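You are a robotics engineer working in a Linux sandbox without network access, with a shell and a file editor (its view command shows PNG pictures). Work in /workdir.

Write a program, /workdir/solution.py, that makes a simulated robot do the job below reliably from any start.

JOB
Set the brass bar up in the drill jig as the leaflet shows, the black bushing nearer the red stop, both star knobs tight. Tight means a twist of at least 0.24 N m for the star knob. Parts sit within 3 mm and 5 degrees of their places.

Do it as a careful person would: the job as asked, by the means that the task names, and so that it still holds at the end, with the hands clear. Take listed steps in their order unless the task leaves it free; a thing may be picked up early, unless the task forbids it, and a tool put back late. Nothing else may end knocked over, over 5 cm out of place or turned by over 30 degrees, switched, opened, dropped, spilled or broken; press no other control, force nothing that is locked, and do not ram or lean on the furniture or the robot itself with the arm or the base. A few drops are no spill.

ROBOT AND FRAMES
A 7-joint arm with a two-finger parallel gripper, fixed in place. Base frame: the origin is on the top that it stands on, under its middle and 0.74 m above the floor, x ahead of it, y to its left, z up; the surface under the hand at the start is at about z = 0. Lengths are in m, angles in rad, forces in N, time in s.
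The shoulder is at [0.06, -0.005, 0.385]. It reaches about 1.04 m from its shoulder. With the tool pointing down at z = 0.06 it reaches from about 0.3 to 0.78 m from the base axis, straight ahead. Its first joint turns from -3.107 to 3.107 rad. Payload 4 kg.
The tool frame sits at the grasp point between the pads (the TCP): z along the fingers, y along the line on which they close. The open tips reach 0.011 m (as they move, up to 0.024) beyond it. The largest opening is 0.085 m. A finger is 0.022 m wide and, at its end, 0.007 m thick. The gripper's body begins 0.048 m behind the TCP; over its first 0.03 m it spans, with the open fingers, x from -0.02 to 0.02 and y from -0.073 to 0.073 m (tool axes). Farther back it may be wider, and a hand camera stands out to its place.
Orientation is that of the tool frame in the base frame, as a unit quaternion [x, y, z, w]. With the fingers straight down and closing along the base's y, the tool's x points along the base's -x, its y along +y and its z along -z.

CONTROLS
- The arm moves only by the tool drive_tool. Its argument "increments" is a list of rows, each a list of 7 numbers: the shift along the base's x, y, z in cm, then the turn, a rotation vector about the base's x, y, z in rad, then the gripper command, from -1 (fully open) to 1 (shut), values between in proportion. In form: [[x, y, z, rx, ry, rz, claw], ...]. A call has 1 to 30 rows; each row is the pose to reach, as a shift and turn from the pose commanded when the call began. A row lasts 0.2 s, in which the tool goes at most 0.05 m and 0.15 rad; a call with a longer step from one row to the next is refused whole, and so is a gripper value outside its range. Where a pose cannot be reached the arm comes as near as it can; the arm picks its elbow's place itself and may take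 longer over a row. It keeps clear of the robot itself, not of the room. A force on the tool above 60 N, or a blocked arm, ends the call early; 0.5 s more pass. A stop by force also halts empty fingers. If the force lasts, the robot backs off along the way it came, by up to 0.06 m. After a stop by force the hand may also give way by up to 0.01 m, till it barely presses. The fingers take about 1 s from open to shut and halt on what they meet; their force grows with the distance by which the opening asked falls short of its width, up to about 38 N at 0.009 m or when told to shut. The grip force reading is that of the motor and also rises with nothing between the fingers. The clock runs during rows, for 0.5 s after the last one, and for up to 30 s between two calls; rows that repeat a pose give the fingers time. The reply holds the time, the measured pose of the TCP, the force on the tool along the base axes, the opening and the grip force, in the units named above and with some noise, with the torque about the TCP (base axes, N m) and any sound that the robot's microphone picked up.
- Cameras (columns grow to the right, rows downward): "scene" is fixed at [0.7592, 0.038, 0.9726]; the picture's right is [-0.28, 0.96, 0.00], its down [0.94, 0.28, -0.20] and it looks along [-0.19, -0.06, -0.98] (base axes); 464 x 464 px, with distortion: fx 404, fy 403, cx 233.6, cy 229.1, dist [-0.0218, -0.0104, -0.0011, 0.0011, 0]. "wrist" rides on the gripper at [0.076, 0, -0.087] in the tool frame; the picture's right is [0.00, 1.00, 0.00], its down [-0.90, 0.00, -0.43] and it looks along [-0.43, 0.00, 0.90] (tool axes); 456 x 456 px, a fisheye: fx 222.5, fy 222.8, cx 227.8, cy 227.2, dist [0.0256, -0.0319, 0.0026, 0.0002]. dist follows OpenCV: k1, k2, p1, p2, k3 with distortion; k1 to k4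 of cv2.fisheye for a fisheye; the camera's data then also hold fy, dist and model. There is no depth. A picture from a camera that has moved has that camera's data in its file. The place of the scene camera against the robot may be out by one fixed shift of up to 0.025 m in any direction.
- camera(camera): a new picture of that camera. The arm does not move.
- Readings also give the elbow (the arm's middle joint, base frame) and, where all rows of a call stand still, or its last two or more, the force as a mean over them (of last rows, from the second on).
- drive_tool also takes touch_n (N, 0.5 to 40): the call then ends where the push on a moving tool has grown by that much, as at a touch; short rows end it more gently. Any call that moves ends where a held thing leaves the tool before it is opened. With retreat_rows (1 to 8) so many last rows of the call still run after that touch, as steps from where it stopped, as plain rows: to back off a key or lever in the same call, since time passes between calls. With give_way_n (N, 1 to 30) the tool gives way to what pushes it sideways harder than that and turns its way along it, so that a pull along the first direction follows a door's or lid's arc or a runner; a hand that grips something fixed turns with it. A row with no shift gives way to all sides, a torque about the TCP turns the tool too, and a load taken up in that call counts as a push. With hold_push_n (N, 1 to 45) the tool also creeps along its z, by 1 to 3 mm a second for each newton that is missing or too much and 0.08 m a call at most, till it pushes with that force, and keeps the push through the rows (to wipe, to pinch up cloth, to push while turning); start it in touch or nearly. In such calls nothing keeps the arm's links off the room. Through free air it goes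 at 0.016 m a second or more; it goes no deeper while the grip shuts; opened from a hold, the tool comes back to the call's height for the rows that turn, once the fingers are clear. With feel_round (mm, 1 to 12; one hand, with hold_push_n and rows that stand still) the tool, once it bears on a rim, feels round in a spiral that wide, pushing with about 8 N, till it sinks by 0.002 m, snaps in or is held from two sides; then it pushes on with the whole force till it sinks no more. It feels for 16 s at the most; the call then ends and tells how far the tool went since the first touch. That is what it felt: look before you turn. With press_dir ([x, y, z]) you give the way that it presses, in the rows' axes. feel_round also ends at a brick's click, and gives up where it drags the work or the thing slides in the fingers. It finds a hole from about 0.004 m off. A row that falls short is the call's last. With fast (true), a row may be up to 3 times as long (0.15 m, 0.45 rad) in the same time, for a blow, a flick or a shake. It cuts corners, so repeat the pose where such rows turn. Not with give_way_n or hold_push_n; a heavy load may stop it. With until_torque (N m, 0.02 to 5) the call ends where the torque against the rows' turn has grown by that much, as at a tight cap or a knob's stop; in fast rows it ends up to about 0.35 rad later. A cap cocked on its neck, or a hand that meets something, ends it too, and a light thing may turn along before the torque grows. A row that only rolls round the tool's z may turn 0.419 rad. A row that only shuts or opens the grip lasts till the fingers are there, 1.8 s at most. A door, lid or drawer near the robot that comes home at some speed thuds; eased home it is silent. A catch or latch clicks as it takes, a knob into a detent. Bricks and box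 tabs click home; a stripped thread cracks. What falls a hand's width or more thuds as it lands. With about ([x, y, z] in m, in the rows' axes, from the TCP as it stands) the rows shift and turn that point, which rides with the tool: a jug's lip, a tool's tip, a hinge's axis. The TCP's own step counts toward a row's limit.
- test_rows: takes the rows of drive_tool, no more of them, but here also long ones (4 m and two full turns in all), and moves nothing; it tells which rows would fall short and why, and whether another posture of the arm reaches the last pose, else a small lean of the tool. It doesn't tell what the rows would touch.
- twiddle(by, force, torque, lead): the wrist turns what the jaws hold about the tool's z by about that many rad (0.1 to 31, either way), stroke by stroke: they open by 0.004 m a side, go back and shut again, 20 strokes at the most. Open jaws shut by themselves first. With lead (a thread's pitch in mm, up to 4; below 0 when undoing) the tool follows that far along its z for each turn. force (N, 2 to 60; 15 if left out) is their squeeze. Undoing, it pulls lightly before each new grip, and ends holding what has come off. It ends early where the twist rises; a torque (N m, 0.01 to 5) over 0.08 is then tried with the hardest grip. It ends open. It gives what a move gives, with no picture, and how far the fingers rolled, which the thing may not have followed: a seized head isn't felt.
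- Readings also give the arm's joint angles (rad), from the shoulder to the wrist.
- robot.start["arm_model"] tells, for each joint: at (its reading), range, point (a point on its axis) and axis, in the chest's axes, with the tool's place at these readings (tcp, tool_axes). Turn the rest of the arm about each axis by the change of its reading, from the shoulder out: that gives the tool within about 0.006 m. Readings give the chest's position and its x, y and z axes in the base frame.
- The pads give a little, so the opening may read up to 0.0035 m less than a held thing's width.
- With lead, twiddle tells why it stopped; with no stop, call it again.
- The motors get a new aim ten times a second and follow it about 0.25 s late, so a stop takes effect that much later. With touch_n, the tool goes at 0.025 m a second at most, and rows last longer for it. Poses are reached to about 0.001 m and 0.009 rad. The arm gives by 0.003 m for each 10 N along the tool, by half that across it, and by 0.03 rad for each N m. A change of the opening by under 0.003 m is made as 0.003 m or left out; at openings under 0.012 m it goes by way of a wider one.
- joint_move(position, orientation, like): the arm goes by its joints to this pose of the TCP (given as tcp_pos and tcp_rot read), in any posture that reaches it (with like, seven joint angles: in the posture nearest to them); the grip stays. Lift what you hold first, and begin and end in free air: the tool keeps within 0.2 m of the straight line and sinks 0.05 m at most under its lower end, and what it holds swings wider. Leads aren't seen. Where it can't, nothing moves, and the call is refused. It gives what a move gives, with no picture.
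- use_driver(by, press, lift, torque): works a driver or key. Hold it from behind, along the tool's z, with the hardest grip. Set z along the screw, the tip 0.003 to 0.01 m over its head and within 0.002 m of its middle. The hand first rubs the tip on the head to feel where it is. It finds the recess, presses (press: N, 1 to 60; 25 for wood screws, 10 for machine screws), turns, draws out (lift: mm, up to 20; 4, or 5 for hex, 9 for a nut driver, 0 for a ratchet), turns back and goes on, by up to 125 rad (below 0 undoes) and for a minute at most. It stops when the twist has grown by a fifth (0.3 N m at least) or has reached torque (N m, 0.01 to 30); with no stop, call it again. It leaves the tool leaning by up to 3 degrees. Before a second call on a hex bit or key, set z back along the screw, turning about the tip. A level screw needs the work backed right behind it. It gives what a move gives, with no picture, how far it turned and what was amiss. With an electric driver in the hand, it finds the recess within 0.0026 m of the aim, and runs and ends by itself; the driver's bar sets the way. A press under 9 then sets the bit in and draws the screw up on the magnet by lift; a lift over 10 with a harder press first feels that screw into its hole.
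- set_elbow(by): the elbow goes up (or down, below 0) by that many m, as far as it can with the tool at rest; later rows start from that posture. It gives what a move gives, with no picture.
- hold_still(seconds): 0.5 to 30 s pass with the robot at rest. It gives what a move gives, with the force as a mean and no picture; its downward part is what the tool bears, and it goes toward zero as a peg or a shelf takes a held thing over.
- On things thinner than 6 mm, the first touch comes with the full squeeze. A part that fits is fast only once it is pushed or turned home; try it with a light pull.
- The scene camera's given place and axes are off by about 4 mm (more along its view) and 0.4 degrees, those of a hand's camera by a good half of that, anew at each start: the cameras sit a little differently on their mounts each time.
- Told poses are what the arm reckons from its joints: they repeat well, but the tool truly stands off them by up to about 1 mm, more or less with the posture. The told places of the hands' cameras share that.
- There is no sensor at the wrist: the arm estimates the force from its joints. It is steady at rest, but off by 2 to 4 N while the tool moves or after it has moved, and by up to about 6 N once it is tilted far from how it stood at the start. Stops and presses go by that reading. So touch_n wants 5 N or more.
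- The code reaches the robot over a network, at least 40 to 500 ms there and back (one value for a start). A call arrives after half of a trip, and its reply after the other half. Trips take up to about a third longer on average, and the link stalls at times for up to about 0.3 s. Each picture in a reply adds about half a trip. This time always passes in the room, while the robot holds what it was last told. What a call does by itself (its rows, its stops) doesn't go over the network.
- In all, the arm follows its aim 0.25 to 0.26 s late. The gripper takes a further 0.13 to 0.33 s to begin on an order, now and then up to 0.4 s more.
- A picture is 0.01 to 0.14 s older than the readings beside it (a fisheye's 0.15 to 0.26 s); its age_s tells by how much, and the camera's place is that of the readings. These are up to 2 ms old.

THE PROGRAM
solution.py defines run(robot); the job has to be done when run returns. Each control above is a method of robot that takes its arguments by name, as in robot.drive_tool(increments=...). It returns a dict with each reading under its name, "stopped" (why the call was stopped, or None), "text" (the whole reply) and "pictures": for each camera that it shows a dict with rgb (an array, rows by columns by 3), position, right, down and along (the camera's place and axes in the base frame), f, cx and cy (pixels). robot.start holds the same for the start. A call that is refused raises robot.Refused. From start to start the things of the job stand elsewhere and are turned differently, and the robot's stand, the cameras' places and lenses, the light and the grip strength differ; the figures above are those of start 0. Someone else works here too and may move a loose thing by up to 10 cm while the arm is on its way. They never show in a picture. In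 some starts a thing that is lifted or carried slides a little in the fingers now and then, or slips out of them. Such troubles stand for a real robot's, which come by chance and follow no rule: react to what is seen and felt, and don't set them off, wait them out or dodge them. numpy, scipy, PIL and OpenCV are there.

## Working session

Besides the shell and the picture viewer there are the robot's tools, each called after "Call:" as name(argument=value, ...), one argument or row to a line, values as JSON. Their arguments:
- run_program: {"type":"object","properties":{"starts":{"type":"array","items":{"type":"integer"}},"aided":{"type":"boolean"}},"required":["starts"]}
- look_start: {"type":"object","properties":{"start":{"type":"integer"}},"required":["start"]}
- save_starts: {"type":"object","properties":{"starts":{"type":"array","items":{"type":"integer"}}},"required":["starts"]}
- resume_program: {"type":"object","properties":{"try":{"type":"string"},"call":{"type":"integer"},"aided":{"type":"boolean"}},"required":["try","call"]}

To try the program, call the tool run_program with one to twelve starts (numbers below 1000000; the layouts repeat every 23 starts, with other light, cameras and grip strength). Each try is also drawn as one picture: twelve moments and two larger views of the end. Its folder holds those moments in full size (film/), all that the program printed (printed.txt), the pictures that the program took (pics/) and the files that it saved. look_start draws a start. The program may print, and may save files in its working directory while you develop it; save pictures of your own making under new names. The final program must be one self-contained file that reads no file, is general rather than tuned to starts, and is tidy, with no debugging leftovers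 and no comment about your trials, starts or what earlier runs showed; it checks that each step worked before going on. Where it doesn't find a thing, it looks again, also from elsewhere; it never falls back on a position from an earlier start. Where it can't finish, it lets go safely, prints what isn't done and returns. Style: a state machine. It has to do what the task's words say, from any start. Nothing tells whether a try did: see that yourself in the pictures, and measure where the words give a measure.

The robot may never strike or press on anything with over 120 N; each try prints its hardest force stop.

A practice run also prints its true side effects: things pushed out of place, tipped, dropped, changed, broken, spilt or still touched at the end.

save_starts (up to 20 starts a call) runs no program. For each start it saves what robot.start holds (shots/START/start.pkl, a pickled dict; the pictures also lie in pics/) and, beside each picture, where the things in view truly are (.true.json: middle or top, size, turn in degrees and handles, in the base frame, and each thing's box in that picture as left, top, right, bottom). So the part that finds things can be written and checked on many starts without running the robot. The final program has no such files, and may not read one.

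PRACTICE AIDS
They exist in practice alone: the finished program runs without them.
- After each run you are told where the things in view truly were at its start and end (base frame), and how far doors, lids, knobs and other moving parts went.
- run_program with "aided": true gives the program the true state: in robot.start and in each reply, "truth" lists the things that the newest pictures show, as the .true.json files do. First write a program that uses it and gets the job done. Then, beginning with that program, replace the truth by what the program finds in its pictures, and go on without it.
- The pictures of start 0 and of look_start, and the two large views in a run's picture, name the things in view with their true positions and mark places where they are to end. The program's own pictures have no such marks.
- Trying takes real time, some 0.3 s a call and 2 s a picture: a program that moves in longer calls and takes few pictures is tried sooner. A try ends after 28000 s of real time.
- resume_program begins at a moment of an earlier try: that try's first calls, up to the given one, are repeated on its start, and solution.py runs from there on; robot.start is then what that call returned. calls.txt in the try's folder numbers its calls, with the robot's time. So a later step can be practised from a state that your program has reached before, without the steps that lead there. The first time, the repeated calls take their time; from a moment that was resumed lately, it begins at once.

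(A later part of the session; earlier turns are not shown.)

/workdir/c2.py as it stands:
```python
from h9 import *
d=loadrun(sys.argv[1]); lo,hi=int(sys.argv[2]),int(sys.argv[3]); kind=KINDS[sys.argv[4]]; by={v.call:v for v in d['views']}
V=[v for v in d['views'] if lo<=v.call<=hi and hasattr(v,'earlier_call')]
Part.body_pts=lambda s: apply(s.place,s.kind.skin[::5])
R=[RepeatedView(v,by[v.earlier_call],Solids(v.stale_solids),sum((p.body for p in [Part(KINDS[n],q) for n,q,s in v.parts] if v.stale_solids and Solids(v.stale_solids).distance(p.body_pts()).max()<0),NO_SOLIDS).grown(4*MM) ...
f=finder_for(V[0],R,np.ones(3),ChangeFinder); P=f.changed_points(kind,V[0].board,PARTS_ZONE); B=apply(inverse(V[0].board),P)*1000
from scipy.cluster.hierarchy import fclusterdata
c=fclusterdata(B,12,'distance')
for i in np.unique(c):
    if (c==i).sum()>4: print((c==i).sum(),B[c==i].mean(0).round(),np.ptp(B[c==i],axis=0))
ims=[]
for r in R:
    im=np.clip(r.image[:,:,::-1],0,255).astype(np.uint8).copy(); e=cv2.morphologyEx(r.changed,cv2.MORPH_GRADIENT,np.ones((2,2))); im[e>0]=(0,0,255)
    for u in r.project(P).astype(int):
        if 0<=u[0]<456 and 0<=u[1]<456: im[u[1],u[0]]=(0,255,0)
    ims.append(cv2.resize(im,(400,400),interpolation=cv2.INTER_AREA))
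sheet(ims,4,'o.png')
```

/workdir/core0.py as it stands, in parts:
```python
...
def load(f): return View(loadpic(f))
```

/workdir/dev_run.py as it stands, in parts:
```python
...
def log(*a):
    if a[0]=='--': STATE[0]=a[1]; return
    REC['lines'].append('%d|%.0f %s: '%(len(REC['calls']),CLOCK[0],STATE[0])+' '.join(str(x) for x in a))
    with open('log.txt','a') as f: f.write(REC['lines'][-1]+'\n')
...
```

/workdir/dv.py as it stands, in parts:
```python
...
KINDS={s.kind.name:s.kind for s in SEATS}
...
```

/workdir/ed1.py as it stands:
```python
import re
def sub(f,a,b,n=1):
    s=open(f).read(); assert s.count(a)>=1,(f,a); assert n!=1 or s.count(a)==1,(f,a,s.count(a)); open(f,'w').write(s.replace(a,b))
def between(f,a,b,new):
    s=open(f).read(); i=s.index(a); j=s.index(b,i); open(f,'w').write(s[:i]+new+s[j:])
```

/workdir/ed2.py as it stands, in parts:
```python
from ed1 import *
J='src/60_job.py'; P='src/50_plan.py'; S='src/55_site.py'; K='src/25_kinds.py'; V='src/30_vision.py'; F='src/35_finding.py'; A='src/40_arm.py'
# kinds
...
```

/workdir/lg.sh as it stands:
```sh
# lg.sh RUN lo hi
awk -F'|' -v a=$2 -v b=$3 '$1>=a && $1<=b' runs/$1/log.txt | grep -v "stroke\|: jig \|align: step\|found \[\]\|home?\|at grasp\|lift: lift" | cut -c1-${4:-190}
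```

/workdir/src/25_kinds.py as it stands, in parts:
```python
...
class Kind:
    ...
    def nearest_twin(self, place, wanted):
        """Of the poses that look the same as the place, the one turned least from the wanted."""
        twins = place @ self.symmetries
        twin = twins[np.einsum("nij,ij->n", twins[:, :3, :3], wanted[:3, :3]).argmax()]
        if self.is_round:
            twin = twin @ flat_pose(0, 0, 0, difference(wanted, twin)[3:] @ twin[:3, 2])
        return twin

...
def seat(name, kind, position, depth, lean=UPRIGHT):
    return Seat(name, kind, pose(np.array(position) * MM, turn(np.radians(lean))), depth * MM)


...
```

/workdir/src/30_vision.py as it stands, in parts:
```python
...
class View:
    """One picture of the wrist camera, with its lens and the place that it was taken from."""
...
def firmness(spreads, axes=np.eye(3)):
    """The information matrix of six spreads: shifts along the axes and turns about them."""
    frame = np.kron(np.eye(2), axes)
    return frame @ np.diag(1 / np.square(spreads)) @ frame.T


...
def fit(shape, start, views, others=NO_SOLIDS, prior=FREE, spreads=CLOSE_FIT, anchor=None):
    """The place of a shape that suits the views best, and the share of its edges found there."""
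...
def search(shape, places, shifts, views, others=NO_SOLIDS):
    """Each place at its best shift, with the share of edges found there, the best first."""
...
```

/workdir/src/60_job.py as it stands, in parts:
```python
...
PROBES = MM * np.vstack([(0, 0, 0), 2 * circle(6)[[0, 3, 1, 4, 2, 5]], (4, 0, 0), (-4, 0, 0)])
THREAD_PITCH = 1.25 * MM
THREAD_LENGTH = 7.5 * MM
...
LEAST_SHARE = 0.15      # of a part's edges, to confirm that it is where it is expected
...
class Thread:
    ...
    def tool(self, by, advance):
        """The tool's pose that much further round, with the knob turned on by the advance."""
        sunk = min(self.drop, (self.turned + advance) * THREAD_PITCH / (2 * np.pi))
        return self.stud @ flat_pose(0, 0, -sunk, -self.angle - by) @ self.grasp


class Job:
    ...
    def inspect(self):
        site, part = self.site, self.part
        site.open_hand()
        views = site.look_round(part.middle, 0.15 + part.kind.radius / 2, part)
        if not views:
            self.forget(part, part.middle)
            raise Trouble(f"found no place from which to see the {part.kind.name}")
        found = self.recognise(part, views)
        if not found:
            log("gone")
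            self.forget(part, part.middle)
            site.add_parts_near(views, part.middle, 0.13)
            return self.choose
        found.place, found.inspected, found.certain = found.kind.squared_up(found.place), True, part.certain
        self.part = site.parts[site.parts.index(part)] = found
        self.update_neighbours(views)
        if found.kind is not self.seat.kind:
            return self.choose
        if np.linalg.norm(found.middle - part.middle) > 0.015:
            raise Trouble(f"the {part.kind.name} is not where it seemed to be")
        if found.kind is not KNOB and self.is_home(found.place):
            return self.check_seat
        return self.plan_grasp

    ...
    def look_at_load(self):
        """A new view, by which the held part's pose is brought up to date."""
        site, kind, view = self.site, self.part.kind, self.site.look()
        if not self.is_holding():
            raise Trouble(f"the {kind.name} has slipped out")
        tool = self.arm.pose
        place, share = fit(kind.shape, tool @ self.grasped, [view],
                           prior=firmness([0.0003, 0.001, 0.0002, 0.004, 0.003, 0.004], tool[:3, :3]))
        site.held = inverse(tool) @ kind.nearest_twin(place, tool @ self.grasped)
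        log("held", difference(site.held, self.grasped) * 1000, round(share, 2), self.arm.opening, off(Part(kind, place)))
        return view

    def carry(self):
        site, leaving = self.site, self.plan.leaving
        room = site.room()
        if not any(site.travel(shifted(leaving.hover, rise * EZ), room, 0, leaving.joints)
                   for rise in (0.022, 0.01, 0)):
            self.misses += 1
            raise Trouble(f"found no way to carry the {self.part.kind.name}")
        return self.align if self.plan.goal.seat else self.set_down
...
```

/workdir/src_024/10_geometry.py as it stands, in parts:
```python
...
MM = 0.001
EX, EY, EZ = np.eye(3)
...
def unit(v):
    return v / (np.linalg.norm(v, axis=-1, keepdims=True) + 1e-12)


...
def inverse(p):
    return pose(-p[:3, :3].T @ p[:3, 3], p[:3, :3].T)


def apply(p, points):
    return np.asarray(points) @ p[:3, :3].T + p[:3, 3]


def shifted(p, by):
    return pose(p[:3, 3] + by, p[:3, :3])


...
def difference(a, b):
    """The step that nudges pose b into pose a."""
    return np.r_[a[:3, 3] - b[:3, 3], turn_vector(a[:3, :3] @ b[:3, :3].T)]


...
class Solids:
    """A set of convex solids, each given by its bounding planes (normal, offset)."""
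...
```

```bash
cd /workdir && cat > sl2.py <<'EOF'
from h9 import *
C=pickle.load(open('held.pkl','rb'))
rows=[]
for c in C:
    v=View.__new__(View); v.__dict__.update(c['views'][0]); v.hand=Solids(v.hand); v.image=v.image.astype(np.float32)
    kind=KINDS[c['kind']]; tool=v.tool; start=tool@v.held; truth=apply(start,kind.middle)+c['err']*MM
    prior=firmness([0.0003,0.001,0.0002,0.004,0.003,0.004],tool[:3,:3])
    t0=time.time()
    p0,s0=fit(kind.shape,start,[v],prior=prior)
    down=unit(tool[:3,1]*tool[2,1]-EZ)
    P=[shifted(start,s*down) for s in np.arange(-0.006,0.025,0.002)]
    R=search(kind.shape,P,np.outer([-0.0005,0.0005],down),[v])[:3]
    p1,s1=max((fit(kind.shape,p,[v],prior=prior) for p,_ in R),key=lambda r:r[1])
    e=lambda p:(apply(p,kind.middle)-truth)*1000
    rows.append((c['run'],c['call'],kind.name[:9],c['tilt'],round(s0,2),round(s1,2),e(p0).round(1),e(p1).round(1),time.time()-t0))
print('slid or changed:')
for r in rows:
    if abs(r[6][2])>1.8 or abs(r[7][2]-r[6][2])>1.5: print(*r[:-1], 'ratio %.2f'%(r[5]/max(r[4],.01)))
print(np.mean([r[-1] for r in rows]))
EOF
export OMP_NUM_THREADS=1 OPENBLAS_NUM_THREADS=1; python sl2.py
```

```text
slid or changed:
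022_start22 245 vee block 15 0.15 0.15 [ 0.3  0.9 -2.4] [ 0.4  0.9 -4.9] ratio 1.00
022_start33 195 stop pin 0 0.22 0.23 [ -0.7  -1.2 -10.6] [-0.8 -1.2 -4.1] ratio 1.05
022_start33 374 gold dril 0 0.25 0.36 [ 2.   0.5 -1.1] [ 1.7  0.5 -9.6] ratio 1.44
022_start33 377 gold dril 1 0.24 0.37 [ 1.7  0.2 -0.6] [ 1.2  0.2 -7.1] ratio 1.54
022_start35 151 stop pin 0 0.16 0.19 [ 0.   1.4 -0. ] [ 0.2  1.5 -2.5] ratio 1.19
022_start35 284 bushing p 11 0.09 0.22 [-0.3  1.4 -7.4] [-0.4  1.6 -2.9] ratio 2.44
022_start36 219 vee block 0 0.13 0.3 [-0.6  0.4 -0.6] [0.  0.5 2.7] ratio 2.31
022_start36 388 stop pin 5 0.11 0.15 [-1.5  0.8  0.9] [-1.5  0.7 -1.5] ratio 1.36
022_start36 416 stop pin 1 0.27 0.32 [-0.7 -0.9  1. ] [-0.7 -0.7 -1.4] ratio 1.19
022_start8 204 stop pin 0 0.23 0.28 [0.  0.5 1. ] [-0.   0.4 -1.6] ratio 1.22
022_start8 272 bushing p 1 0.12 0.47 [1.3 0.7 4.9] [ 0.1 -0.3 -0.4] ratio 3.92
022_start8 306 bushing p 0 0.13 0.46 [1.2 0.1 5.2] [-0.1 -0.9 -0.2] ratio 3.54
022_start8 309 bushing p 0 0.13 0.5 [1.4 0.  4.9] [-0.  -0.8 -0.4] ratio 3.85
023_start26 701 black dri 180 0.17 0.34 [0.1 0.4 1.5] [-0.5  0.1 -0.8] ratio 2.00
023_start35 236 brass bar 90 0.34 0.35 [0.2 0.1 0.6] [0.3 0.3 3.1] ratio 1.03
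023_start41 226 vee block 0 0.11 0.36 [-0.7  0.7  3.9] [-0.5  0.2  0.4] ratio 3.27
023_start41 303 brass bar 4 0.23 0.25 [-1.1 -0.6  0.2] [-1.2 -0.4  1.9] ratio 1.09
024_start117 559 star knob 0 0.19 0.25 [ 1.1 -0.8 -0.5] [ 1.3 -0.6  3. ] ratio 1.32
024_start120 223 stop pin 1 0.23 0.25 [-0.   0.5  0.7] [0.  0.5 3.1] ratio 1.09
024_start120 323 black dri 0 0.18 0.29 [ 0.3 -0.1  2.5] [-0.2 -0.1  0.1] ratio 1.61
024_start121 142 stop pin 0 0.19 0.19 [ 0.9  1.4 -1. ] [ 0.6  1.5 -3.5] ratio 1.00
024_start121 180 brass bar 0 0.27 0.28 [-0.2 -0.1 -0.9] [-0.1  0.1  1.6] ratio 1.04
024_start121 375 black dri 1 0.2 0.25 [0.4 0.1 2.2] [ 0.3  0.2 -1.3] ratio 1.25
024_start121 456 star knob 0 0.19 0.32 [-0.7 -0.   0.6] [-0.9  0.1 -1.9] ratio 1.68
024_start121 838 star knob 2 0.16 0.21 [-0.5  0.7 -0.7] [-0.7  0.7 -4.2] ratio 1.31
024_start125 209 stop pin 0 0.19 0.28 [ 0.1 -0.1  0.3] [ 0.   0.  -2.2] ratio 1.47
024_start125 342 gold dril 0 0.2 0.22 [ 0.3 -0.1 -0.2] [ 0.3 -0.4 -3.7] ratio 1.10
025_start138 69 vee block 0 0.11 0.46 [-1.1 -0.   3.4] [-0.6 -0.4 -0.1] ratio 4.18
025_start138 147 stop pin 0 0.27 0.31 [-0.9 -0.1  1.1] [-0.9 -0.1 -1.4] ratio 1.15
025_start138 318 gold dril 0 0.23 0.27 [0.1 0.6 2.2] [0.4 0.4 0.6] ratio 1.17
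025_start139 74 vee block 0 0.1 0.45 [ 0.3 -0.3  4.3] [ 0.4 -0.3 -0.2] ratio 4.50
025_start139 118 vee block 1 0.2 0.29 [0.6 0.8 2.6] [ 0.6  0.4 -3.9] ratio 1.45
025_start141 177 brass bar 1 0.36 0.43 [ 0.6  0.5 -0.1] [0.6 0.6 2.3] ratio 1.19
025_start142 108 vee block 5 0.09 0.26 [-0.2  0.2  8.3] [-0.6  0.1 -0.4] ratio 2.89
025_start142 167 stop pin 0 0.29 0.43 [-1.7 -1.1  0. ] [-1.8 -1.2 -2.5] ratio 1.48
025_start142 233 bushing p 0 0.04 0.61 [-0.1  0.4  6.1] [-0.8  0.6 -0.2] ratio 15.25
025_start142 272 black dri 0 0.14 0.33 [-0.3 -0.2  2.3] [-1.  -0.1 -1. ] ratio 2.36
025_start142 496 star knob 1 0.24 0.29 [-0.6 -0.2  1.2] [-0.3 -0.2 -2.2] ratio 1.21
025_start146 174 brass bar 2 0.4 0.34 [-0.2 -0.8 -0.2] [ 0.1 -1.1 -3.7] ratio 0.85
025_start147 71 vee block 0 0.11 0.34 [-0.4  1.   4.4] [-0.4  0.5  0. ] ratio 3.09
025_start147 154 stop pin 0 0.18 0.27 [-0.5  1.1  0.7] [-0.6  1.1 -1.8] ratio 1.50
025_start149 75 vee block 0 0.09 0.32 [0.2 0.6 3.8] [-0.1  0.4  0.5] ratio 3.56
025_start150 74 vee block 0 0.1 0.45 [-0.1 -0.4  4.8] [-0.5 -1.   0.4] ratio 4.50
025_start150 144 vee block 1 0.05 0.24 [ 0.1 -0.7  8.2] [-0.2  0.   0.7] ratio 4.80
025_start150 287 vee block 0 0.09 0.36 [-0.  -0.9  5.8] [-0.3 -1.   0.4] ratio 4.00
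025_start150 355 vee block 0 0.09 0.38 [ 0.1 -0.4  5.7] [-0.2 -0.6  0.2] ratio 4.22
025_start150 380 vee block 0 0.06 0.35 [-2.   0.4 15.5] [-1.5 -0.1 -1.1] ratio 5.83
025_start150 445 vee block 0 0.05 0.38 [-1.9 -0.9 14.9] [-1.8 -1.2 -1.6] ratio 7.60
025_start150 656 black dri 1 0.18 0.24 [-1.1 -0.5  0.8] [-1.4  0.  -1.5] ratio 1.33
025_start151 77 vee block 0 0.34 0.35 [ 0.7  0.6 -0.2] [1.2 1.2 3.3] ratio 1.03
025_start151 80 vee block 0 0.11 0.49 [-0.2  0.6 21.9] [ 0.5  0.5 -0.5] ratio 4.45
0.1976232517333258
```

```bash
cd /workdir && python - <<'EOF'
from ed1 import *
between('src/60_job.py','        tool = self.arm.pose\n        place, share = fit(kind.shape, tool @ self.grasped','        log("held"','''        tool = self.arm.pose
        start, down = tool @ self.grasped, unit(tool[:3, 1] * tool[2, 1] - EZ)
        prior = firmness([0.0003, 0.001, 0.0002, 0.004, 0.003, 0.004], tool[:3, :3])
        place, share = fit(kind.shape, start, [view], prior=prior)
        slides = search(kind.shape, [shifted(start, by * down) for by in SLIDES],
                        np.outer((-0.5 * MM, 0.5 * MM), down), [view])
        slid, slid_share = max((fit(kind.shape, slide, [view], prior=prior) for slide, _ in slides[:3]),
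                               key=lambda result: result[1])
        if slid_share > max(2 * share, LEAST_SHARE):
            log("slid", difference(slid, start) * 1000, round(share, 2), round(slid_share, 2))
            place = slid
            self.grasped = inverse(tool) @ slid
        site.held = inverse(tool) @ kind.nearest_twin(place, start)
''')
sub('src/60_job.py','''"""A new view, by which the held part's pose is brought up to date."""''','''"""A new view, by which the held part's pose is brought up to date; it may have slid."""''')
sub('src/60_job.py','THREAD_PITCH = ','SLIDES = MM * np.arange(-10, 25, 2)     # by which a part may have sunk between the fingers\nTHREAD_PITCH = ')
sub('src/60_job.py','        if found.kind is not self.seat.kind:\n            return self.choose','        if found.kind is not self.seat.kind or self.lost:\n            return self.choose')
EOF
sh mk.sh; for r in 138 139 142 147 149; do echo "# $r"; grep "TROUBLE\|changes\|gone\|drag\|set down" runs/025_start$r/log.txt | cut -c1-130; done; sh lg.sh 025_start150 560 1200 140 | grep "TROUBLE\|changes\|gone\|drag\|set down\|=="
```

```text
2255 solution.py
# 138
176|424 carry: TROUBLE a move was stopped: the held thing left the tool; the commanded pose is now the measured one
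202|468 compare: changes ['0.63 0.37 T[-0.5 -0.2 -0.2]/85', '0.62 0.37 T[-0.5 -0.2 -0.2]/85']
# 139
149|366 pick: TROUBLE the stop pin is not seen where it was
169|412 carry: TROUBLE a move was stopped: the held thing left the tool; the commanded pose is now the measured one
195|449 compare: changes ['0.37 0.17 T[ 1.3  0.3 -0.9]/0', '0.37 0.17 T[ 1.3  0.3 -0.9]/0', '0.01 0.00 T[-295.8 -106.9   -0.9]/0',
376|794 carry: TROUBLE a move was stopped: the held thing left the tool; the commanded pose is now the measured one
402|838 compare: changes ['0.42 0.20 T[ 1.7  0.1 -0.3]/0', '0.44 0.21 T[ 1.7  0.1 -0.3]/0']
425|906 set_down: set down [-0.3 -0.1 -0.2 -0.4  4.1  5.8] [-0.5 -0.6  3.1] None
# 142
110|325 set_down: set down [0.2 0.5 9.4 0.9 5.2 0.1] [1.5 1.3 0.7] stopped in row 8: the force on
473|1115 set_down: set down [0.1 0.2 0.5 1.  1.9 0.3] [ 0.2  2.5 -0.3] stopped in row 14: the force o
498|1168 set_down: set down [  0.4   0.1   0.9  -3.2 -10.   -2.2] [-1.   1.6  2.8] stopped in row 13: the force o
# 147
98|281 inspect: gone
448|1119 carry: TROUBLE a move was stopped: the held thing left the tool; the commanded pose is now the measured one
474|1167 compare: changes ['0.43 0.21 T[-0.6  0.3 -0. ]/0', '0.43 0.21 T[-0.6  0.3 -0. ]/0']
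# 149
177|436 drag: drag [ 17. -17.   0.] [-0.2  0.3  1.   5.5 -2.3  1.4] [-1.1 -0.6  1.9] stopped in row 20: the force o
179|440 drag: dragged [ 16.5 -17.1   1.1   3.7  -1.5  -0.5] [-1.3 -1.5  6.4] None
197|495 carry: TROUBLE a move was stopped: the held thing left the tool; the commanded pose is now the measured one
223|536 compare: changes ['0.50 0.28 T[-1.4  0.8 -0.8]/108', '0.48 0.27 T[-1.4  0.8 -0.8]/108']
501|1160 carry: TROUBLE a move was stopped: the held thing left the tool; the commanded pose is now the measured one
527|1206 compare: changes ['0.41 0.14 T[-0.6  0.2 -0.4]/0', '0.41 0.14 T[-0.5  0.2 -0.4]/0', '0.22 0.08 T[-6.7  2.5 -2. ]/0', '0.1
573|1186 choose: == brass bar
606|1261 choose: == bushing plate
638|1343 choose: == black bushing
670|1411 choose: == gold bushing
685|1447 carry: TROUBLE a move was stopped: the held thing left the tool; the commanded pose is now the measured one
711|1498 compare: changes ['0.19 0.06 T[  13.5 -116.4   -5.6]/90', '0.19 0.06 T[  13.7 -116.4   -5.6]/90', '0.22 0.05 T[ 48.3 -68.7  -7. ]/9
728|1577 carry: TROUBLE a move was stopped: the held thing left the tool; the commanded pose is now the measured one
755|1630 compare: changes ['0.18 0.06 T[115.2  18.4  -0.1]/90', '0.18 0.06 T[115.6  19.6   0.4]/90', '0.27 0.06 T[146.6  67.   -1. ]/90', '0
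770|1694 carry: TROUBLE a move was stopped: the held thing left the tool; the commanded pose is now the measured one
797|1743 compare: changes ['0.21 0.06 T[213.2  30.8  -0.6]/180', '0.19 0.06 T[213.7  30.9  -0.6]/180', '0.22 0.05 T[250.3  78.5  -2. ]/180',
821|1825 set_down: set down [-0.1 -0.4 -1.7  0.1 -3.3 -0.8] [0.6 2.4 5.6] None
848|1902 set_down: set down [ 0.1 -0.1 -1.6 -2.6 -0.  -1.5] [3.3 3.7 5.2] None
885|1984 choose: == first star knob
891|1996 inspect: gone
916|2080 set_down: set down [ 0.  -0.2 -0.6 -1.7  1.2 -2.4] [2.4 1.6 5.2] None
1053|2432 choose: == second star knob
```

```bash
cd /workdir && sh lg.sh 025_start150 711 800 170 | grep "inspect\|search" ; python c2.py runs/025_start150 688 712 "gold drill bushing"
```

```text
717|1537 inspect: inspect gold drill bushing [229.6   2.4  15.9] [ 26.6  87.  -26.4] 0.3 0.28 T[-1.2 -0.9 -1.2]/90
761|1669 inspect: inspect gold drill bushing [ 130.7 -130.3   10.6] [ 41.8  82.7 -41.5] 0.31 0.31 T[-1.  -0.3 -0.1]/90
34 [266. 205.  63.] [52.15 44.09 64.  ]
13 [-44.  30.  29.] [20.  4.  4.]
185 [-3. 58. 21.] [59.89 20.03 40.  ]
20 [403.  94.  23.] [12.06 11.98 20.  ]
7 [165.  -6. 106.] [7.99 4.01 4.  ]
8 [366. -55.  14.] [ 8.05  8.01 16.  ]
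5 [ 198. -109.    8.] [12.  8.  8.]
6 [ 179. -121.    8.] [11.97  7.99 12.  ]
638 [ 258. -123.   24.] [40.03 36.01 64.  ]
318 [282. -78.  90.] [28.01 24.01 64.  ]
399 [287. -58.  32.] [40.04 36.02 64.  ]
273 [242.  -3.  19.] [31.97 28.01 36.  ]
72 [255. -38.  81.] [12.04 20.02 32.  ]
13 [242. -26.  54.] [11.97 15.99 24.  ]
```

View /workdir/o.png

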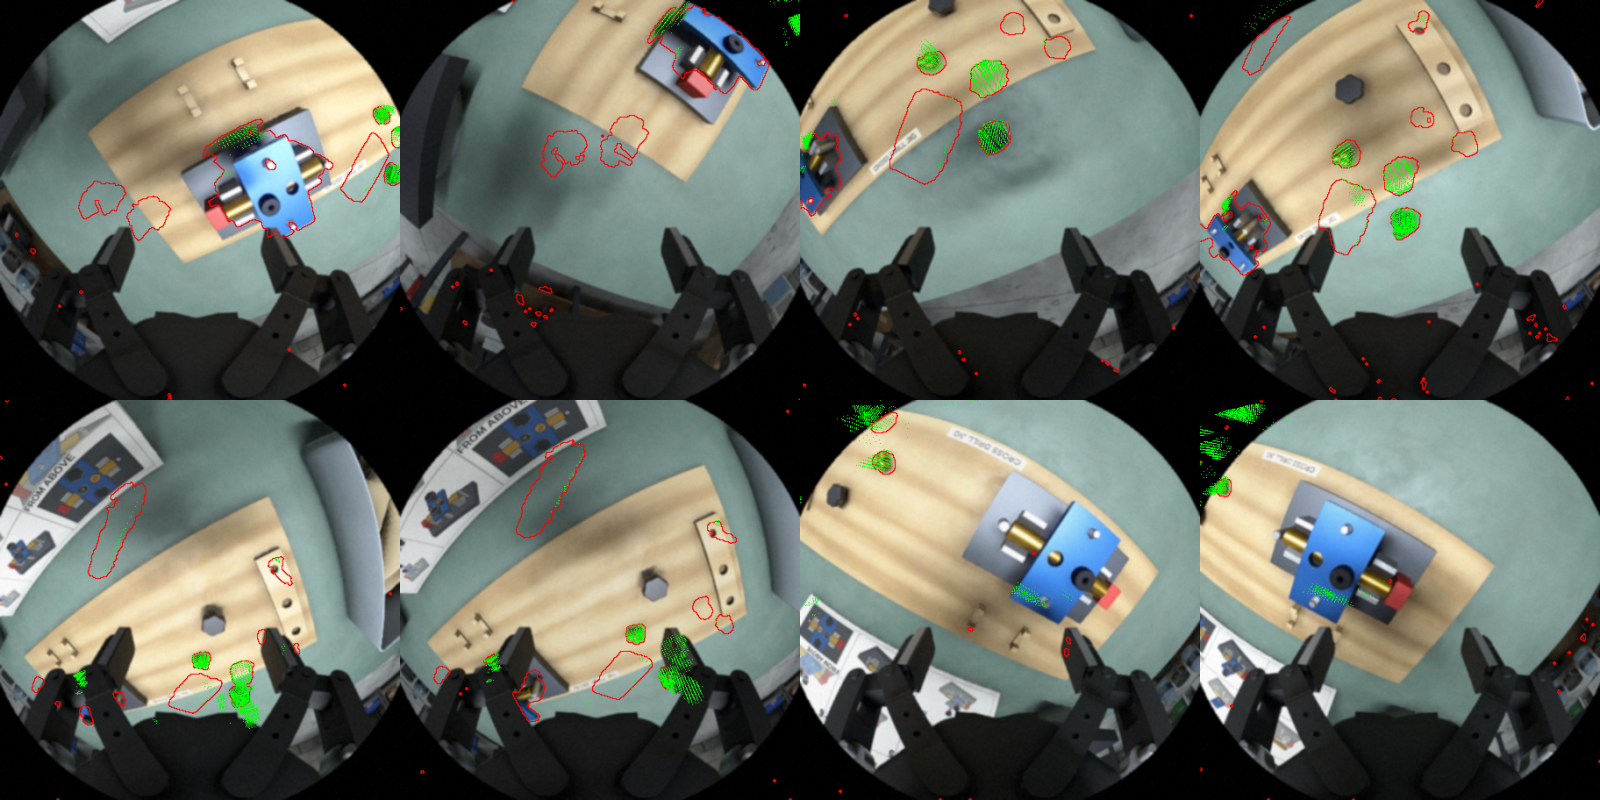

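```bash
cd /workdir && cp -r src src_026
```

```text
(no output)
```

Call:
run_program(
  starts=[174,152,153,154,155,156,157,158,159,160],
  aided=true,
)

```text
start 174: the program ran to its end; ended at 1221 s after 557 calls; force stops 0; side effects: none; picture: runs/026_start174/film.png
truly, at the start (base frame, m): vee block middle [0.051, -0.235, 0.015], turned 175.0 degrees; vee block middle [0.119, -0.437, 0.019], turned -70.0 degrees; stop pin middle [0.675, -0.26, 0.034], turned 0.0 degrees; brass bar middle [0.2, -0.204, 0.016], turned -100.0 degrees; bushing plate middle [0.472, -0.386, 0.011], turned 161.0 degrees; black drill bushing middle [0.618, -0.29, 0.017], turned -13.0 degrees; gold drill bushing middle [0.606, -0.548, 0.011], turned 44.0 degrees; star knob middle [0.546, -0.535, 0.013], turned -48.0 degrees; star knob middle [0.56, -0.341, 0.019], turned -162.0 degrees; jig base middle [0.28, -0.343, 0.045], turned 0.0 degrees; jig kit board middle [0.41, -0.3, 0.011], turned 0.0 degrees
truly, at the end (base frame, m): vee block middle [0.235, -0.343, 0.041], turned 0.0 degrees; vee block middle [0.325, -0.343, 0.041], turned 0.0 degrees; stop pin middle [0.347, -0.343, 0.04], turned -105.0 degrees; brass bar middle [0.28, -0.343, 0.054], turned 0.0 degrees; bushing plate middle [0.28, -0.343, 0.07], turned 0.0 degrees; black drill bushing middle [0.264, -0.343, 0.076], turned -28.0 degrees; gold drill bushing middle [0.294, -0.344, 0.076], turned -60.0 degrees; star knob middle [0.28, -0.305, 0.088], turned -27.0 degrees; star knob middle [0.28, -0.381, 0.088], turned -24.0 degrees; jig base middle [0.28, -0.343, 0.045], turned 0.0 degrees; jig kit board middle [0.41, -0.3, 0.011], turned 0.0 degrees; drill jig leaflet middle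 [0.436, -0.023, 0.133], turned -1.0 degrees
555|1221 finish: END [] cpu 192 MB 231

start 152: the program ran to its end; ended at 1591 s after 679 calls; force stops 0; side effects: none; picture: runs/026_start152/film.png
truly, at the start (base frame, m): vee block middle [0.096, -0.311, 0.018], turned -11.0 degrees; vee block middle [0.066, -0.152, 0.015], turned 42.0 degrees; stop pin middle [0.675, -0.16, 0.034], turned 0.0 degrees; brass bar middle [0.564, -0.045, 0.01], turned -159.0 degrees; bushing plate middle [0.439, -0.455, 0.005], turned -29.0 degrees; black drill bushing middle [0.547, -0.277, 0.017], turned -123.0 degrees; gold drill bushing middle [0.614, -0.378, 0.011], turned -74.0 degrees; star knob middle [0.643, -0.258, 0.019], turned -103.0 degrees; star knob middle [0.552, -0.379, 0.013], turned -81.0 degrees; jig base middle [0.28, -0.243, 0.045], turned 0.0 degrees; jig kit board middle [0.41, -0.2, 0.011], turned 0.0 degrees
truly, at the end (base frame, m): vee block middle [0.234, -0.243, 0.041], turned 0.0 degrees; vee block middle [0.325, -0.243, 0.041], turned 0.0 degrees; stop pin middle [0.346, -0.243, 0.04], turned -150.0 degrees; brass bar middle [0.28, -0.243, 0.054], turned 180.0 degrees; bushing plate middle [0.279, -0.243, 0.07], turned -180.0 degrees; black drill bushing middle [0.264, -0.243, 0.076], turned -137.0 degrees; gold drill bushing middle [0.294, -0.243, 0.076], turned 11.0 degrees; star knob middle [0.28, -0.281, 0.088], turned 36.0 degrees; star knob middle [0.28, -0.205, 0.088], turned 156.0 degrees; jig base middle [0.28, -0.243, 0.045], turned 0.0 degrees; jig kit board middle [0.41, -0.2, 0.011], turned 0.0 degrees; drill jig leaflet middle [0.363, 0.109, 0.133], turned 0.0 degrees
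truly, parts that move: mower starter handle slides from 0 (shut) to 450 (open) mm: -0 at the start, -0 to -0 on the way, -0 at the end
carry: a move was stopped: the held thing left the tool; the commanded pose is now the measured one
align: the vee block does not come to rest over its seat
align: the vee block does not come to rest over its seat
carry: a move was stopped: the held thing left the tool; the commanded pose is now the measured one
679|1591 finish: END [] cpu 277 MB 264

start 153: the program ran to its end; ended at 1227 s after 572 calls; force stops 0; side effects: none; picture: runs/026_start153/film.png
truly, at the start (base frame, m): vee block middle [0.309, -0.167, 0.019], turned -19.0 degrees; vee block middle [0.395, -0.185, 0.021], turned 1.0 degrees; stop pin middle [0.661, 0.293, 0.034], turned 45.0 degrees; brass bar middle [0.499, 0.181, 0.016], turned -136.0 degrees; bushing plate middle [0.588, 0.07, 0.011], turned -79.0 degrees; black drill bushing middle [0.752, 0.303, 0.011], turned 38.0 degrees; gold drill bushing middle [0.616, 0.163, 0.017], turned -63.0 degrees; star knob middle [0.823, 0.207, 0.013], turned -26.0 degrees; star knob middle [0.786, 0.034, 0.013], turned -133.0 degrees; drill jig leaflet middle [0.285, 0.28, 0.133], turned 44.0 degrees; jig kit board middle [0.502, 0.078, 0.011], turned 45.0 degrees; jig base middle [0.441, -0.045, 0.045], turned 45.0 degrees
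truly, at the end (base frame, m): vee block middle [0.408, -0.076, 0.041], turned -135.0 degrees; vee block middle [0.472, -0.012, 0.041], turned 45.0 degrees; stop pin middle [0.487, 0.003, 0.04], turned -30.0 degrees; brass bar middle [0.441, -0.044, 0.054], turned -135.0 degrees; bushing plate middle [0.44, -0.043, 0.07], turned -135.0 degrees; black drill bushing middle [0.429, -0.054, 0.076], turned -52.0 degrees; gold drill bushing middle [0.451, -0.033, 0.076], turned 12.0 degrees; star knob middle [0.467, -0.071, 0.088], turned 85.0 degrees; star knob middle [0.413, -0.017, 0.088], turned -160.0 degrees; jig base middle [0.44, -0.044, 0.045], turned 45.0 degrees; jig kit board middle [0.502, 0.078, 0.011], turned 45.0 degrees; drill jig leaflet middle [0.285, 0.28, 0.133], turned 44.0 degrees
truly, parts that move: mower starter handle slides from 0 (shut) to 450 (open) mm: -0 at the start, -0 to -0 on the way, -0 at the end
572|1227 finish: END [] cpu 184 MB 232

start 154: the program ran to its end; ended at 1440 s after 650 calls; force stops 0; side effects: none; picture: runs/026_start154/film.png
truly, at the start (base frame, m): vee block middle [0.289, -0.144, 0.02], turned 19.0 degrees; vee block middle [0.226, -0.067, 0.021], turned 155.0 degrees; stop pin middle [0.59, 0.364, 0.034], turned 45.0 degrees; brass bar middle [0.371, 0.262, 0.016], turned -64.0 degrees; bushing plate middle [0.545, 0.073, 0.01], turned 29.0 degrees; black drill bushing middle [0.639, 0.144, 0.01], turned 45.0 degrees; gold drill bushing middle [0.669, 0.197, 0.011], turned -131.0 degrees; star knob middle [0.524, 0.221, 0.019], turned 64.0 degrees; star knob middle [0.657, 0.392, 0.013], turned 32.0 degrees; jig kit board middle [0.431, 0.148, 0.011], turned 45.0 degrees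; drill jig leaflet middle [0.235, 0.345, 0.133], turned 51.0 degrees; jig base middle [0.37, 0.026, 0.045], turned 45.0 degrees
truly, at the end (base frame, m): vee block middle [0.401, 0.058, 0.041], turned 45.0 degrees; vee block middle [0.338, -0.005, 0.041], turned -135.0 degrees; stop pin middle [0.417, 0.074, 0.04], turned -30.0 degrees; brass bar middle [0.369, 0.027, 0.054], turned 45.0 degrees; bushing plate middle [0.37, 0.026, 0.07], turned 44.0 degrees; black drill bushing middle [0.36, 0.016, 0.076], turned -34.0 degrees; gold drill bushing middle [0.381, 0.036, 0.076], turned 34.0 degrees; star knob middle [0.343, 0.053, 0.088], turned 20.0 degrees; star knob middle [0.396, 0.0, 0.088], turned -29.0 degrees; jig base middle [0.369, 0.026, 0.045], turned 45.0 degrees; jig kit board middle [0.431, 0.149, 0.011], turned 45.0 degrees; drill jig leaflet middle [0.235, 0.345, 0.133], turned 51.0 degrees
inspect: the bushing plate is not where it seemed to be
inspect: the bushing plate is not where it seemed to be
There is no room to take the bushing plate.
lift: a move was stopped: stopped in row 3: the held thing left the tool; the commanded pose is now the measured one
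650|1440 finish: END [] cpu 276 MB 336

start 155: the program ran to its end; ended at 1424 s after 650 calls; force stops 0; side effects: none; picture: runs/026_start155/film.png
truly, at the start (base frame, m): vee block middle [0.344, -0.185, 0.021], turned -132.0 degrees; vee block middle [0.27, -0.089, 0.021], turned 158.0 degrees; stop pin middle [0.626, 0.329, 0.034], turned 45.0 degrees; brass bar middle [0.339, 0.05, 0.016], turned -140.0 degrees; bushing plate middle [0.64, 0.084, 0.01], turned -156.0 degrees; black drill bushing middle [0.692, 0.215, 0.017], turned -69.0 degrees; gold drill bushing middle [0.689, 0.311, 0.017], turned -34.0 degrees; star knob middle [0.619, 0.2, 0.019], turned -173.0 degrees; star knob middle [0.799, 0.113, 0.013], turned 134.0 degrees; drill jig leaflet middle [0.339, 0.393, 0.133], turned 41.0 degrees; mower starter handle middle [0.159, 0.486, 0.029], slid to -0.0 (shut 0.0, open 0.45); jig kit board middle [0.467, 0.113, 0.011], turned 45.0 degrees; mower bail middle [-0.047, 0.486, 0.245], turned to -0.0 degrees (shut 0.0, open 36.0); jig base middle [0.405, -0.009, 0.045], turned 45.0 degrees
truly, at the end (base frame, m): vee block middle [0.374, -0.04, 0.041], turned -135.0 degrees; vee block middle [0.438, 0.024, 0.041], turned -135.0 degrees; stop pin middle [0.453, 0.039, 0.04], turned -33.0 degrees; brass bar middle [0.406, -0.008, 0.054], turned -135.0 degrees; bushing plate middle [0.405, -0.008, 0.07], turned 45.0 degrees; black drill bushing middle [0.395, -0.018, 0.076], turned -9.0 degrees; gold drill bushing middle [0.416, 0.003, 0.076], turned -19.0 degrees; star knob middle [0.433, -0.035, 0.088], turned -100.0 degrees; star knob middle [0.379, 0.019, 0.088], turned 81.0 degrees; jig base middle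 [0.406, -0.008, 0.045], turned 45.0 degrees; jig kit board middle [0.467, 0.114, 0.011], turned 45.0 degrees; drill jig leaflet middle [0.339, 0.393, 0.133], turned 41.0 degrees
truly, parts that move: mower starter handle slides from 0 (shut) to 450 (open) mm: -0 at the start, -0 to -0 on the way, -0 at the end; mower bail turns from 0 (shut) to 36 (open) degrees: -0 at the start, -0 to -0 on the way, -0 at the end
lift: a move was stopped: stopped in row 6: the held thing left the tool; the commanded pose is now the measured one
carry: a move was stopped: the held thing left the tool; the commanded pose is now the measured one
650|1424 finish: END [] cpu 277 MB 272

start 156: the program ran to its end; ended at 739 s after 299 calls; force stops 0; side effects: none; picture: runs/026_start156/film.png
truly, at the start (base frame, m): vee block middle [0.114, -0.284, 0.021], turned -5.0 degrees; vee block middle [0.026, -0.272, 0.015], turned 65.0 degrees; stop pin middle [0.675, -0.26, 0.034], turned 0.0 degrees; brass bar middle [0.335, -0.196, 0.016], turned 107.0 degrees; bushing plate middle [0.485, -0.391, 0.011], turned -171.0 degrees; black drill bushing middle [0.708, -0.41, 0.017], turned 155.0 degrees; gold drill bushing middle [0.64, -0.537, 0.011], turned -90.0 degrees; star knob middle [0.616, -0.362, 0.019], turned -116.0 degrees; star knob middle [0.559, -0.492, 0.013], turned 88.0 degrees; jig base middle [0.28, -0.343, 0.045], turned 0.0 degrees
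truly, at the end (base frame, m): vee block middle [0.235, -0.343, 0.041], turned 0.0 degrees; vee block middle [0.325, -0.343, 0.041], turned 0.0 degrees; stop pin middle [0.347, -0.343, 0.04], turned -165.0 degrees; brass bar middle [0.28, -0.343, 0.054], turned 0.0 degrees; bushing plate middle [0.485, -0.391, 0.011], turned -171.0 degrees; black drill bushing middle [0.708, -0.41, 0.017], turned 155.0 degrees; gold drill bushing middle [0.64, -0.537, 0.011], turned -90.0 degrees; star knob middle [0.616, -0.362, 0.019], turned -116.0 degrees; star knob middle [0.559, -0.492, 0.013], turned 88.0 degrees; jig kit board middle [0.41, -0.3, 0.011], turned 0.0 degrees; jig base middle [0.28, -0.343, 0.045], turned 0.0 degrees; drill jig leaflet middle [0.429, -0.014, 0.133], turned -3.0 degrees
truly, parts that move: mower starter handle slides from 0 (shut) to 450 (open) mm: -0 at the start, -0 to -0 on the way, -0 at the end
inspect: the star knob is not where it seemed to be
There is no room to take the bushing plate.
There is no room to take the bushing plate.
There is no room to take the bushing plate.
There is no room to take the bushing plate.
There is no room to take the bushing plate.
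There is no room to take the bushing plate.
There is no room to take the bushing plate.
Not done: the bushing plate is not in place.
Not done: the black bushing is not in place.
Not done: the gold bushing is not in place.
Not done: the first star knob is not in place.
Not done: the second star knob is not in place.
299|738 give_up: END ['bushing plate', 'black bushing', 'gold bushing', 'first star knob', 'second star knob'] cpu 273 MB 231

start 157: the program ran to its end; ended at 1215 s after 569 calls; force stops 0; side effects: none; picture: runs/026_start157/film.png
truly, at the start (base frame, m): vee block middle [0.048, -0.236, 0.015], turned 155.0 degrees; vee block middle [0.103, -0.487, 0.015], turned -54.0 degrees; stop pin middle [0.675, -0.26, 0.034], turned 0.0 degrees; brass bar middle [0.326, -0.189, 0.016], turned -65.0 degrees; bushing plate middle [0.456, -0.344, 0.011], turned 63.0 degrees; black drill bushing middle [0.637, -0.299, 0.017], turned -71.0 degrees; gold drill bushing middle [0.728, -0.484, 0.011], turned -38.0 degrees; star knob middle [0.545, -0.49, 0.013], turned 167.0 degrees; star knob middle [0.617, -0.358, 0.019], turned -26.0 degrees; jig kit board middle [0.41, -0.3, 0.011], turned 0.0 degrees; jig base middle [0.28, -0.343, 0.045], turned 0.0 degrees; drill jig leaflet middle [0.43, 0.0, 0.133], turned -3.0 degrees
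truly, at the end (base frame, m): vee block middle [0.234, -0.343, 0.041], turned 0.0 degrees; vee block middle [0.325, -0.343, 0.041], turned 0.0 degrees; stop pin middle [0.346, -0.343, 0.04], turned -165.0 degrees; brass bar middle [0.279, -0.343, 0.054], turned 0.0 degrees; bushing plate middle [0.28, -0.342, 0.07], turned -1.0 degrees; black drill bushing middle [0.265, -0.342, 0.076], turned -87.0 degrees; gold drill bushing middle [0.295, -0.343, 0.076], turned -173.0 degrees; star knob middle [0.28, -0.305, 0.088], turned -85.0 degrees; star knob middle [0.28, -0.381, 0.088], turned 95.0 degrees; jig base middle [0.28, -0.343, 0.045], turned 0.0 degrees; jig kit board middle [0.41, -0.3, 0.011], turned 0.0 degrees; drill jig leaflet middle [0.43, 0.0, 0.133], turned -3.0 degrees
568|1214 finish: END [] cpu 158 MB 231

start 158: the program ran to its end; ended at 1465 s after 678 calls; force stops 0; side effects: none; picture: runs/026_start158/film.png
truly, at the start (base frame, m): vee block middle [0.214, 0.203, 0.015], turned -114.0 degrees; vee block middle [0.149, 0.086, 0.018], turned 139.0 degrees; stop pin middle [0.647, -0.237, 0.034], turned -45.0 degrees; brass bar middle [0.508, -0.049, 0.016], turned 113.0 degrees; bushing plate middle [0.314, -0.327, 0.005], turned 36.0 degrees; black drill bushing middle [0.532, -0.206, 0.017], turned 95.0 degrees; gold drill bushing middle [0.516, -0.257, 0.017], turned -10.0 degrees; star knob middle [0.626, -0.34, 0.013], turned 122.0 degrees; star knob middle [0.52, -0.404, 0.013], turned 145.0 degrees; drill jig leaflet middle [0.561, 0.179, 0.133], turned -38.0 degrees; jig kit board middle [0.431, -0.078, 0.011], turned -45.0 degrees; jig base middle [0.309, -0.016, 0.045], turned -45.0 degrees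; mower starter handle middle [0.804, 0.23, 0.029], slid to -0.0 (shut 0.0, open 0.45)
truly, at the end (base frame, m): vee block middle [0.277, 0.017, 0.041], turned 135.0 degrees; vee block middle [0.34, -0.048, 0.041], turned -45.0 degrees; stop pin middle [0.355, -0.063, 0.04], turned 45.0 degrees; brass bar middle [0.308, -0.015, 0.054], turned -45.0 degrees; bushing plate middle [0.309, -0.016, 0.07], turned -45.0 degrees; black drill bushing middle [0.299, -0.005, 0.076], turned 66.0 degrees; gold drill bushing middle [0.32, -0.027, 0.076], turned -100.0 degrees; star knob middle [0.281, -0.043, 0.088], turned -66.0 degrees; star knob middle [0.335, 0.011, 0.088], turned 168.0 degrees; jig base middle [0.308, -0.016, 0.045], turned -45.0 degrees; jig kit board middle [0.431, -0.077, 0.011], turned -45.0 degrees; drill jig leaflet middle [0.561, 0.179, 0.133], turned -38.0 degrees
truly, parts that move: mower starter handle slides from 0 (shut) to 450 (open) mm: -0 at the start, -0 to -0 on the way, -0 at the end
inspect: the brass bar is not where it seemed to be
lift: a move was stopped: stopped in row 6: the held thing left the tool; the commanded pose is now the measured one
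678|1465 finish: END [] cpu 222 MB 233

start 159: the program ran to its end; ended at 1268 s after 603 calls; force stops 0; side effects: none; picture: runs/026_start159/film.png
truly, at the start (base frame, m): vee block middle [0.359, -0.179, 0.021], turned 95.0 degrees; vee block middle [0.303, -0.132, 0.021], turned -171.0 degrees; stop pin middle [0.661, 0.294, 0.034], turned 45.0 degrees; brass bar middle [0.368, 0.131, 0.015], turned 171.0 degrees; bushing plate middle [0.607, 0.101, 0.011], turned 40.0 degrees; black drill bushing middle [0.853, 0.189, 0.011], turned 107.0 degrees; gold drill bushing middle [0.748, 0.293, 0.01], turned 136.0 degrees; star knob middle [0.698, 0.147, 0.019], turned 166.0 degrees; star knob middle [0.771, 0.172, 0.019], turned -166.0 degrees; jig kit board middle [0.502, 0.078, 0.011], turned 45.0 degrees; jig base middle [0.441, -0.044, 0.045], turned 45.0 degrees; drill jig leaflet middle [0.284, 0.299, 0.133], turned 43.0 degrees
truly, at the end (base frame, m): vee block middle [0.472, -0.012, 0.041], turned 45.0 degrees; vee block middle [0.408, -0.076, 0.041], turned 45.0 degrees; stop pin middle [0.487, 0.004, 0.04], turned -45.0 degrees; brass bar middle [0.439, -0.044, 0.054], turned -135.0 degrees; bushing plate middle [0.44, -0.043, 0.07], turned -135.0 degrees; black drill bushing middle [0.429, -0.054, 0.076], turned 62.0 degrees; gold drill bushing middle [0.45, -0.033, 0.076], turned 71.0 degrees; star knob middle [0.413, -0.016, 0.088], turned 84.0 degrees; star knob middle [0.466, -0.07, 0.088], turned 138.0 degrees; jig base middle [0.44, -0.043, 0.045], turned 45.0 degrees; jig kit board middle [0.502, 0.079, 0.011], turned 45.0 degrees; drill jig leaflet middle [0.284, 0.299, 0.133], turned 43.0 degrees
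truly, parts that move: mower starter handle slides from 0 (shut) to 450 (open) mm: -0 at the start, -0 to -0 on the way, -0 at the end
603|1268 finish: END [] cpu 190 MB 231

start 160: the program ran to its end; ended at 1764 s after 741 calls; force stops 0; side effects: none; picture: runs/026_start160/film.png
truly, at the start (base frame, m): vee block middle [0.26, -0.127, 0.018], turned 50.0 degrees; vee block middle [0.167, -0.099, 0.015], turned 25.0 degrees; stop pin middle [0.626, 0.329, 0.034], turned 45.0 degrees; brass bar middle [0.307, 0.125, 0.016], turned -62.0 degrees; bushing plate middle [0.559, 0.032, 0.011], turned -129.0 degrees; black drill bushing middle [0.806, 0.149, 0.011], turned -168.0 degrees; gold drill bushing middle [0.612, 0.159, 0.017], turned -177.0 degrees; star knob middle [0.664, 0.087, 0.016], turned 38.0 degrees; star knob middle [0.738, 0.146, 0.013], turned 173.0 degrees; drill jig leaflet middle [0.253, 0.327, 0.133], turned 48.0 degrees; jig kit board middle [0.467, 0.113, 0.011], turned 45.0 degrees
truly, at the end (base frame, m): vee block middle [0.438, 0.023, 0.041], turned -135.0 degrees; vee block middle [0.373, -0.04, 0.041], turned 45.0 degrees; stop pin middle [0.452, 0.038, 0.04], turned 100.0 degrees; brass bar middle [0.406, -0.008, 0.054], turned 45.0 degrees; bushing plate middle [0.406, -0.008, 0.07], turned -135.0 degrees; black drill bushing middle [0.395, -0.018, 0.076], turned 136.0 degrees; gold drill bushing middle [0.417, 0.002, 0.076], turned -101.0 degrees; star knob middle [0.432, -0.036, 0.088], turned -42.0 degrees; star knob middle [0.379, 0.018, 0.088], turned 81.0 degrees; jig base middle [0.406, -0.009, 0.045], turned 45.0 degrees; jig kit board middle [0.467, 0.114, 0.011], turned 45.0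 degrees; drill jig leaflet middle [0.253, 0.327, 0.133], turned 48.0 degrees
carry: a move was stopped: the held thing left the tool; the commanded pose is now the measured one
lift: a move was stopped: stopped in row 6: the held thing left the tool; the commanded pose is now the measured one
pick: the stop pin is not seen where it was
741|1764 finish: END [] cpu 250 MB 273
```

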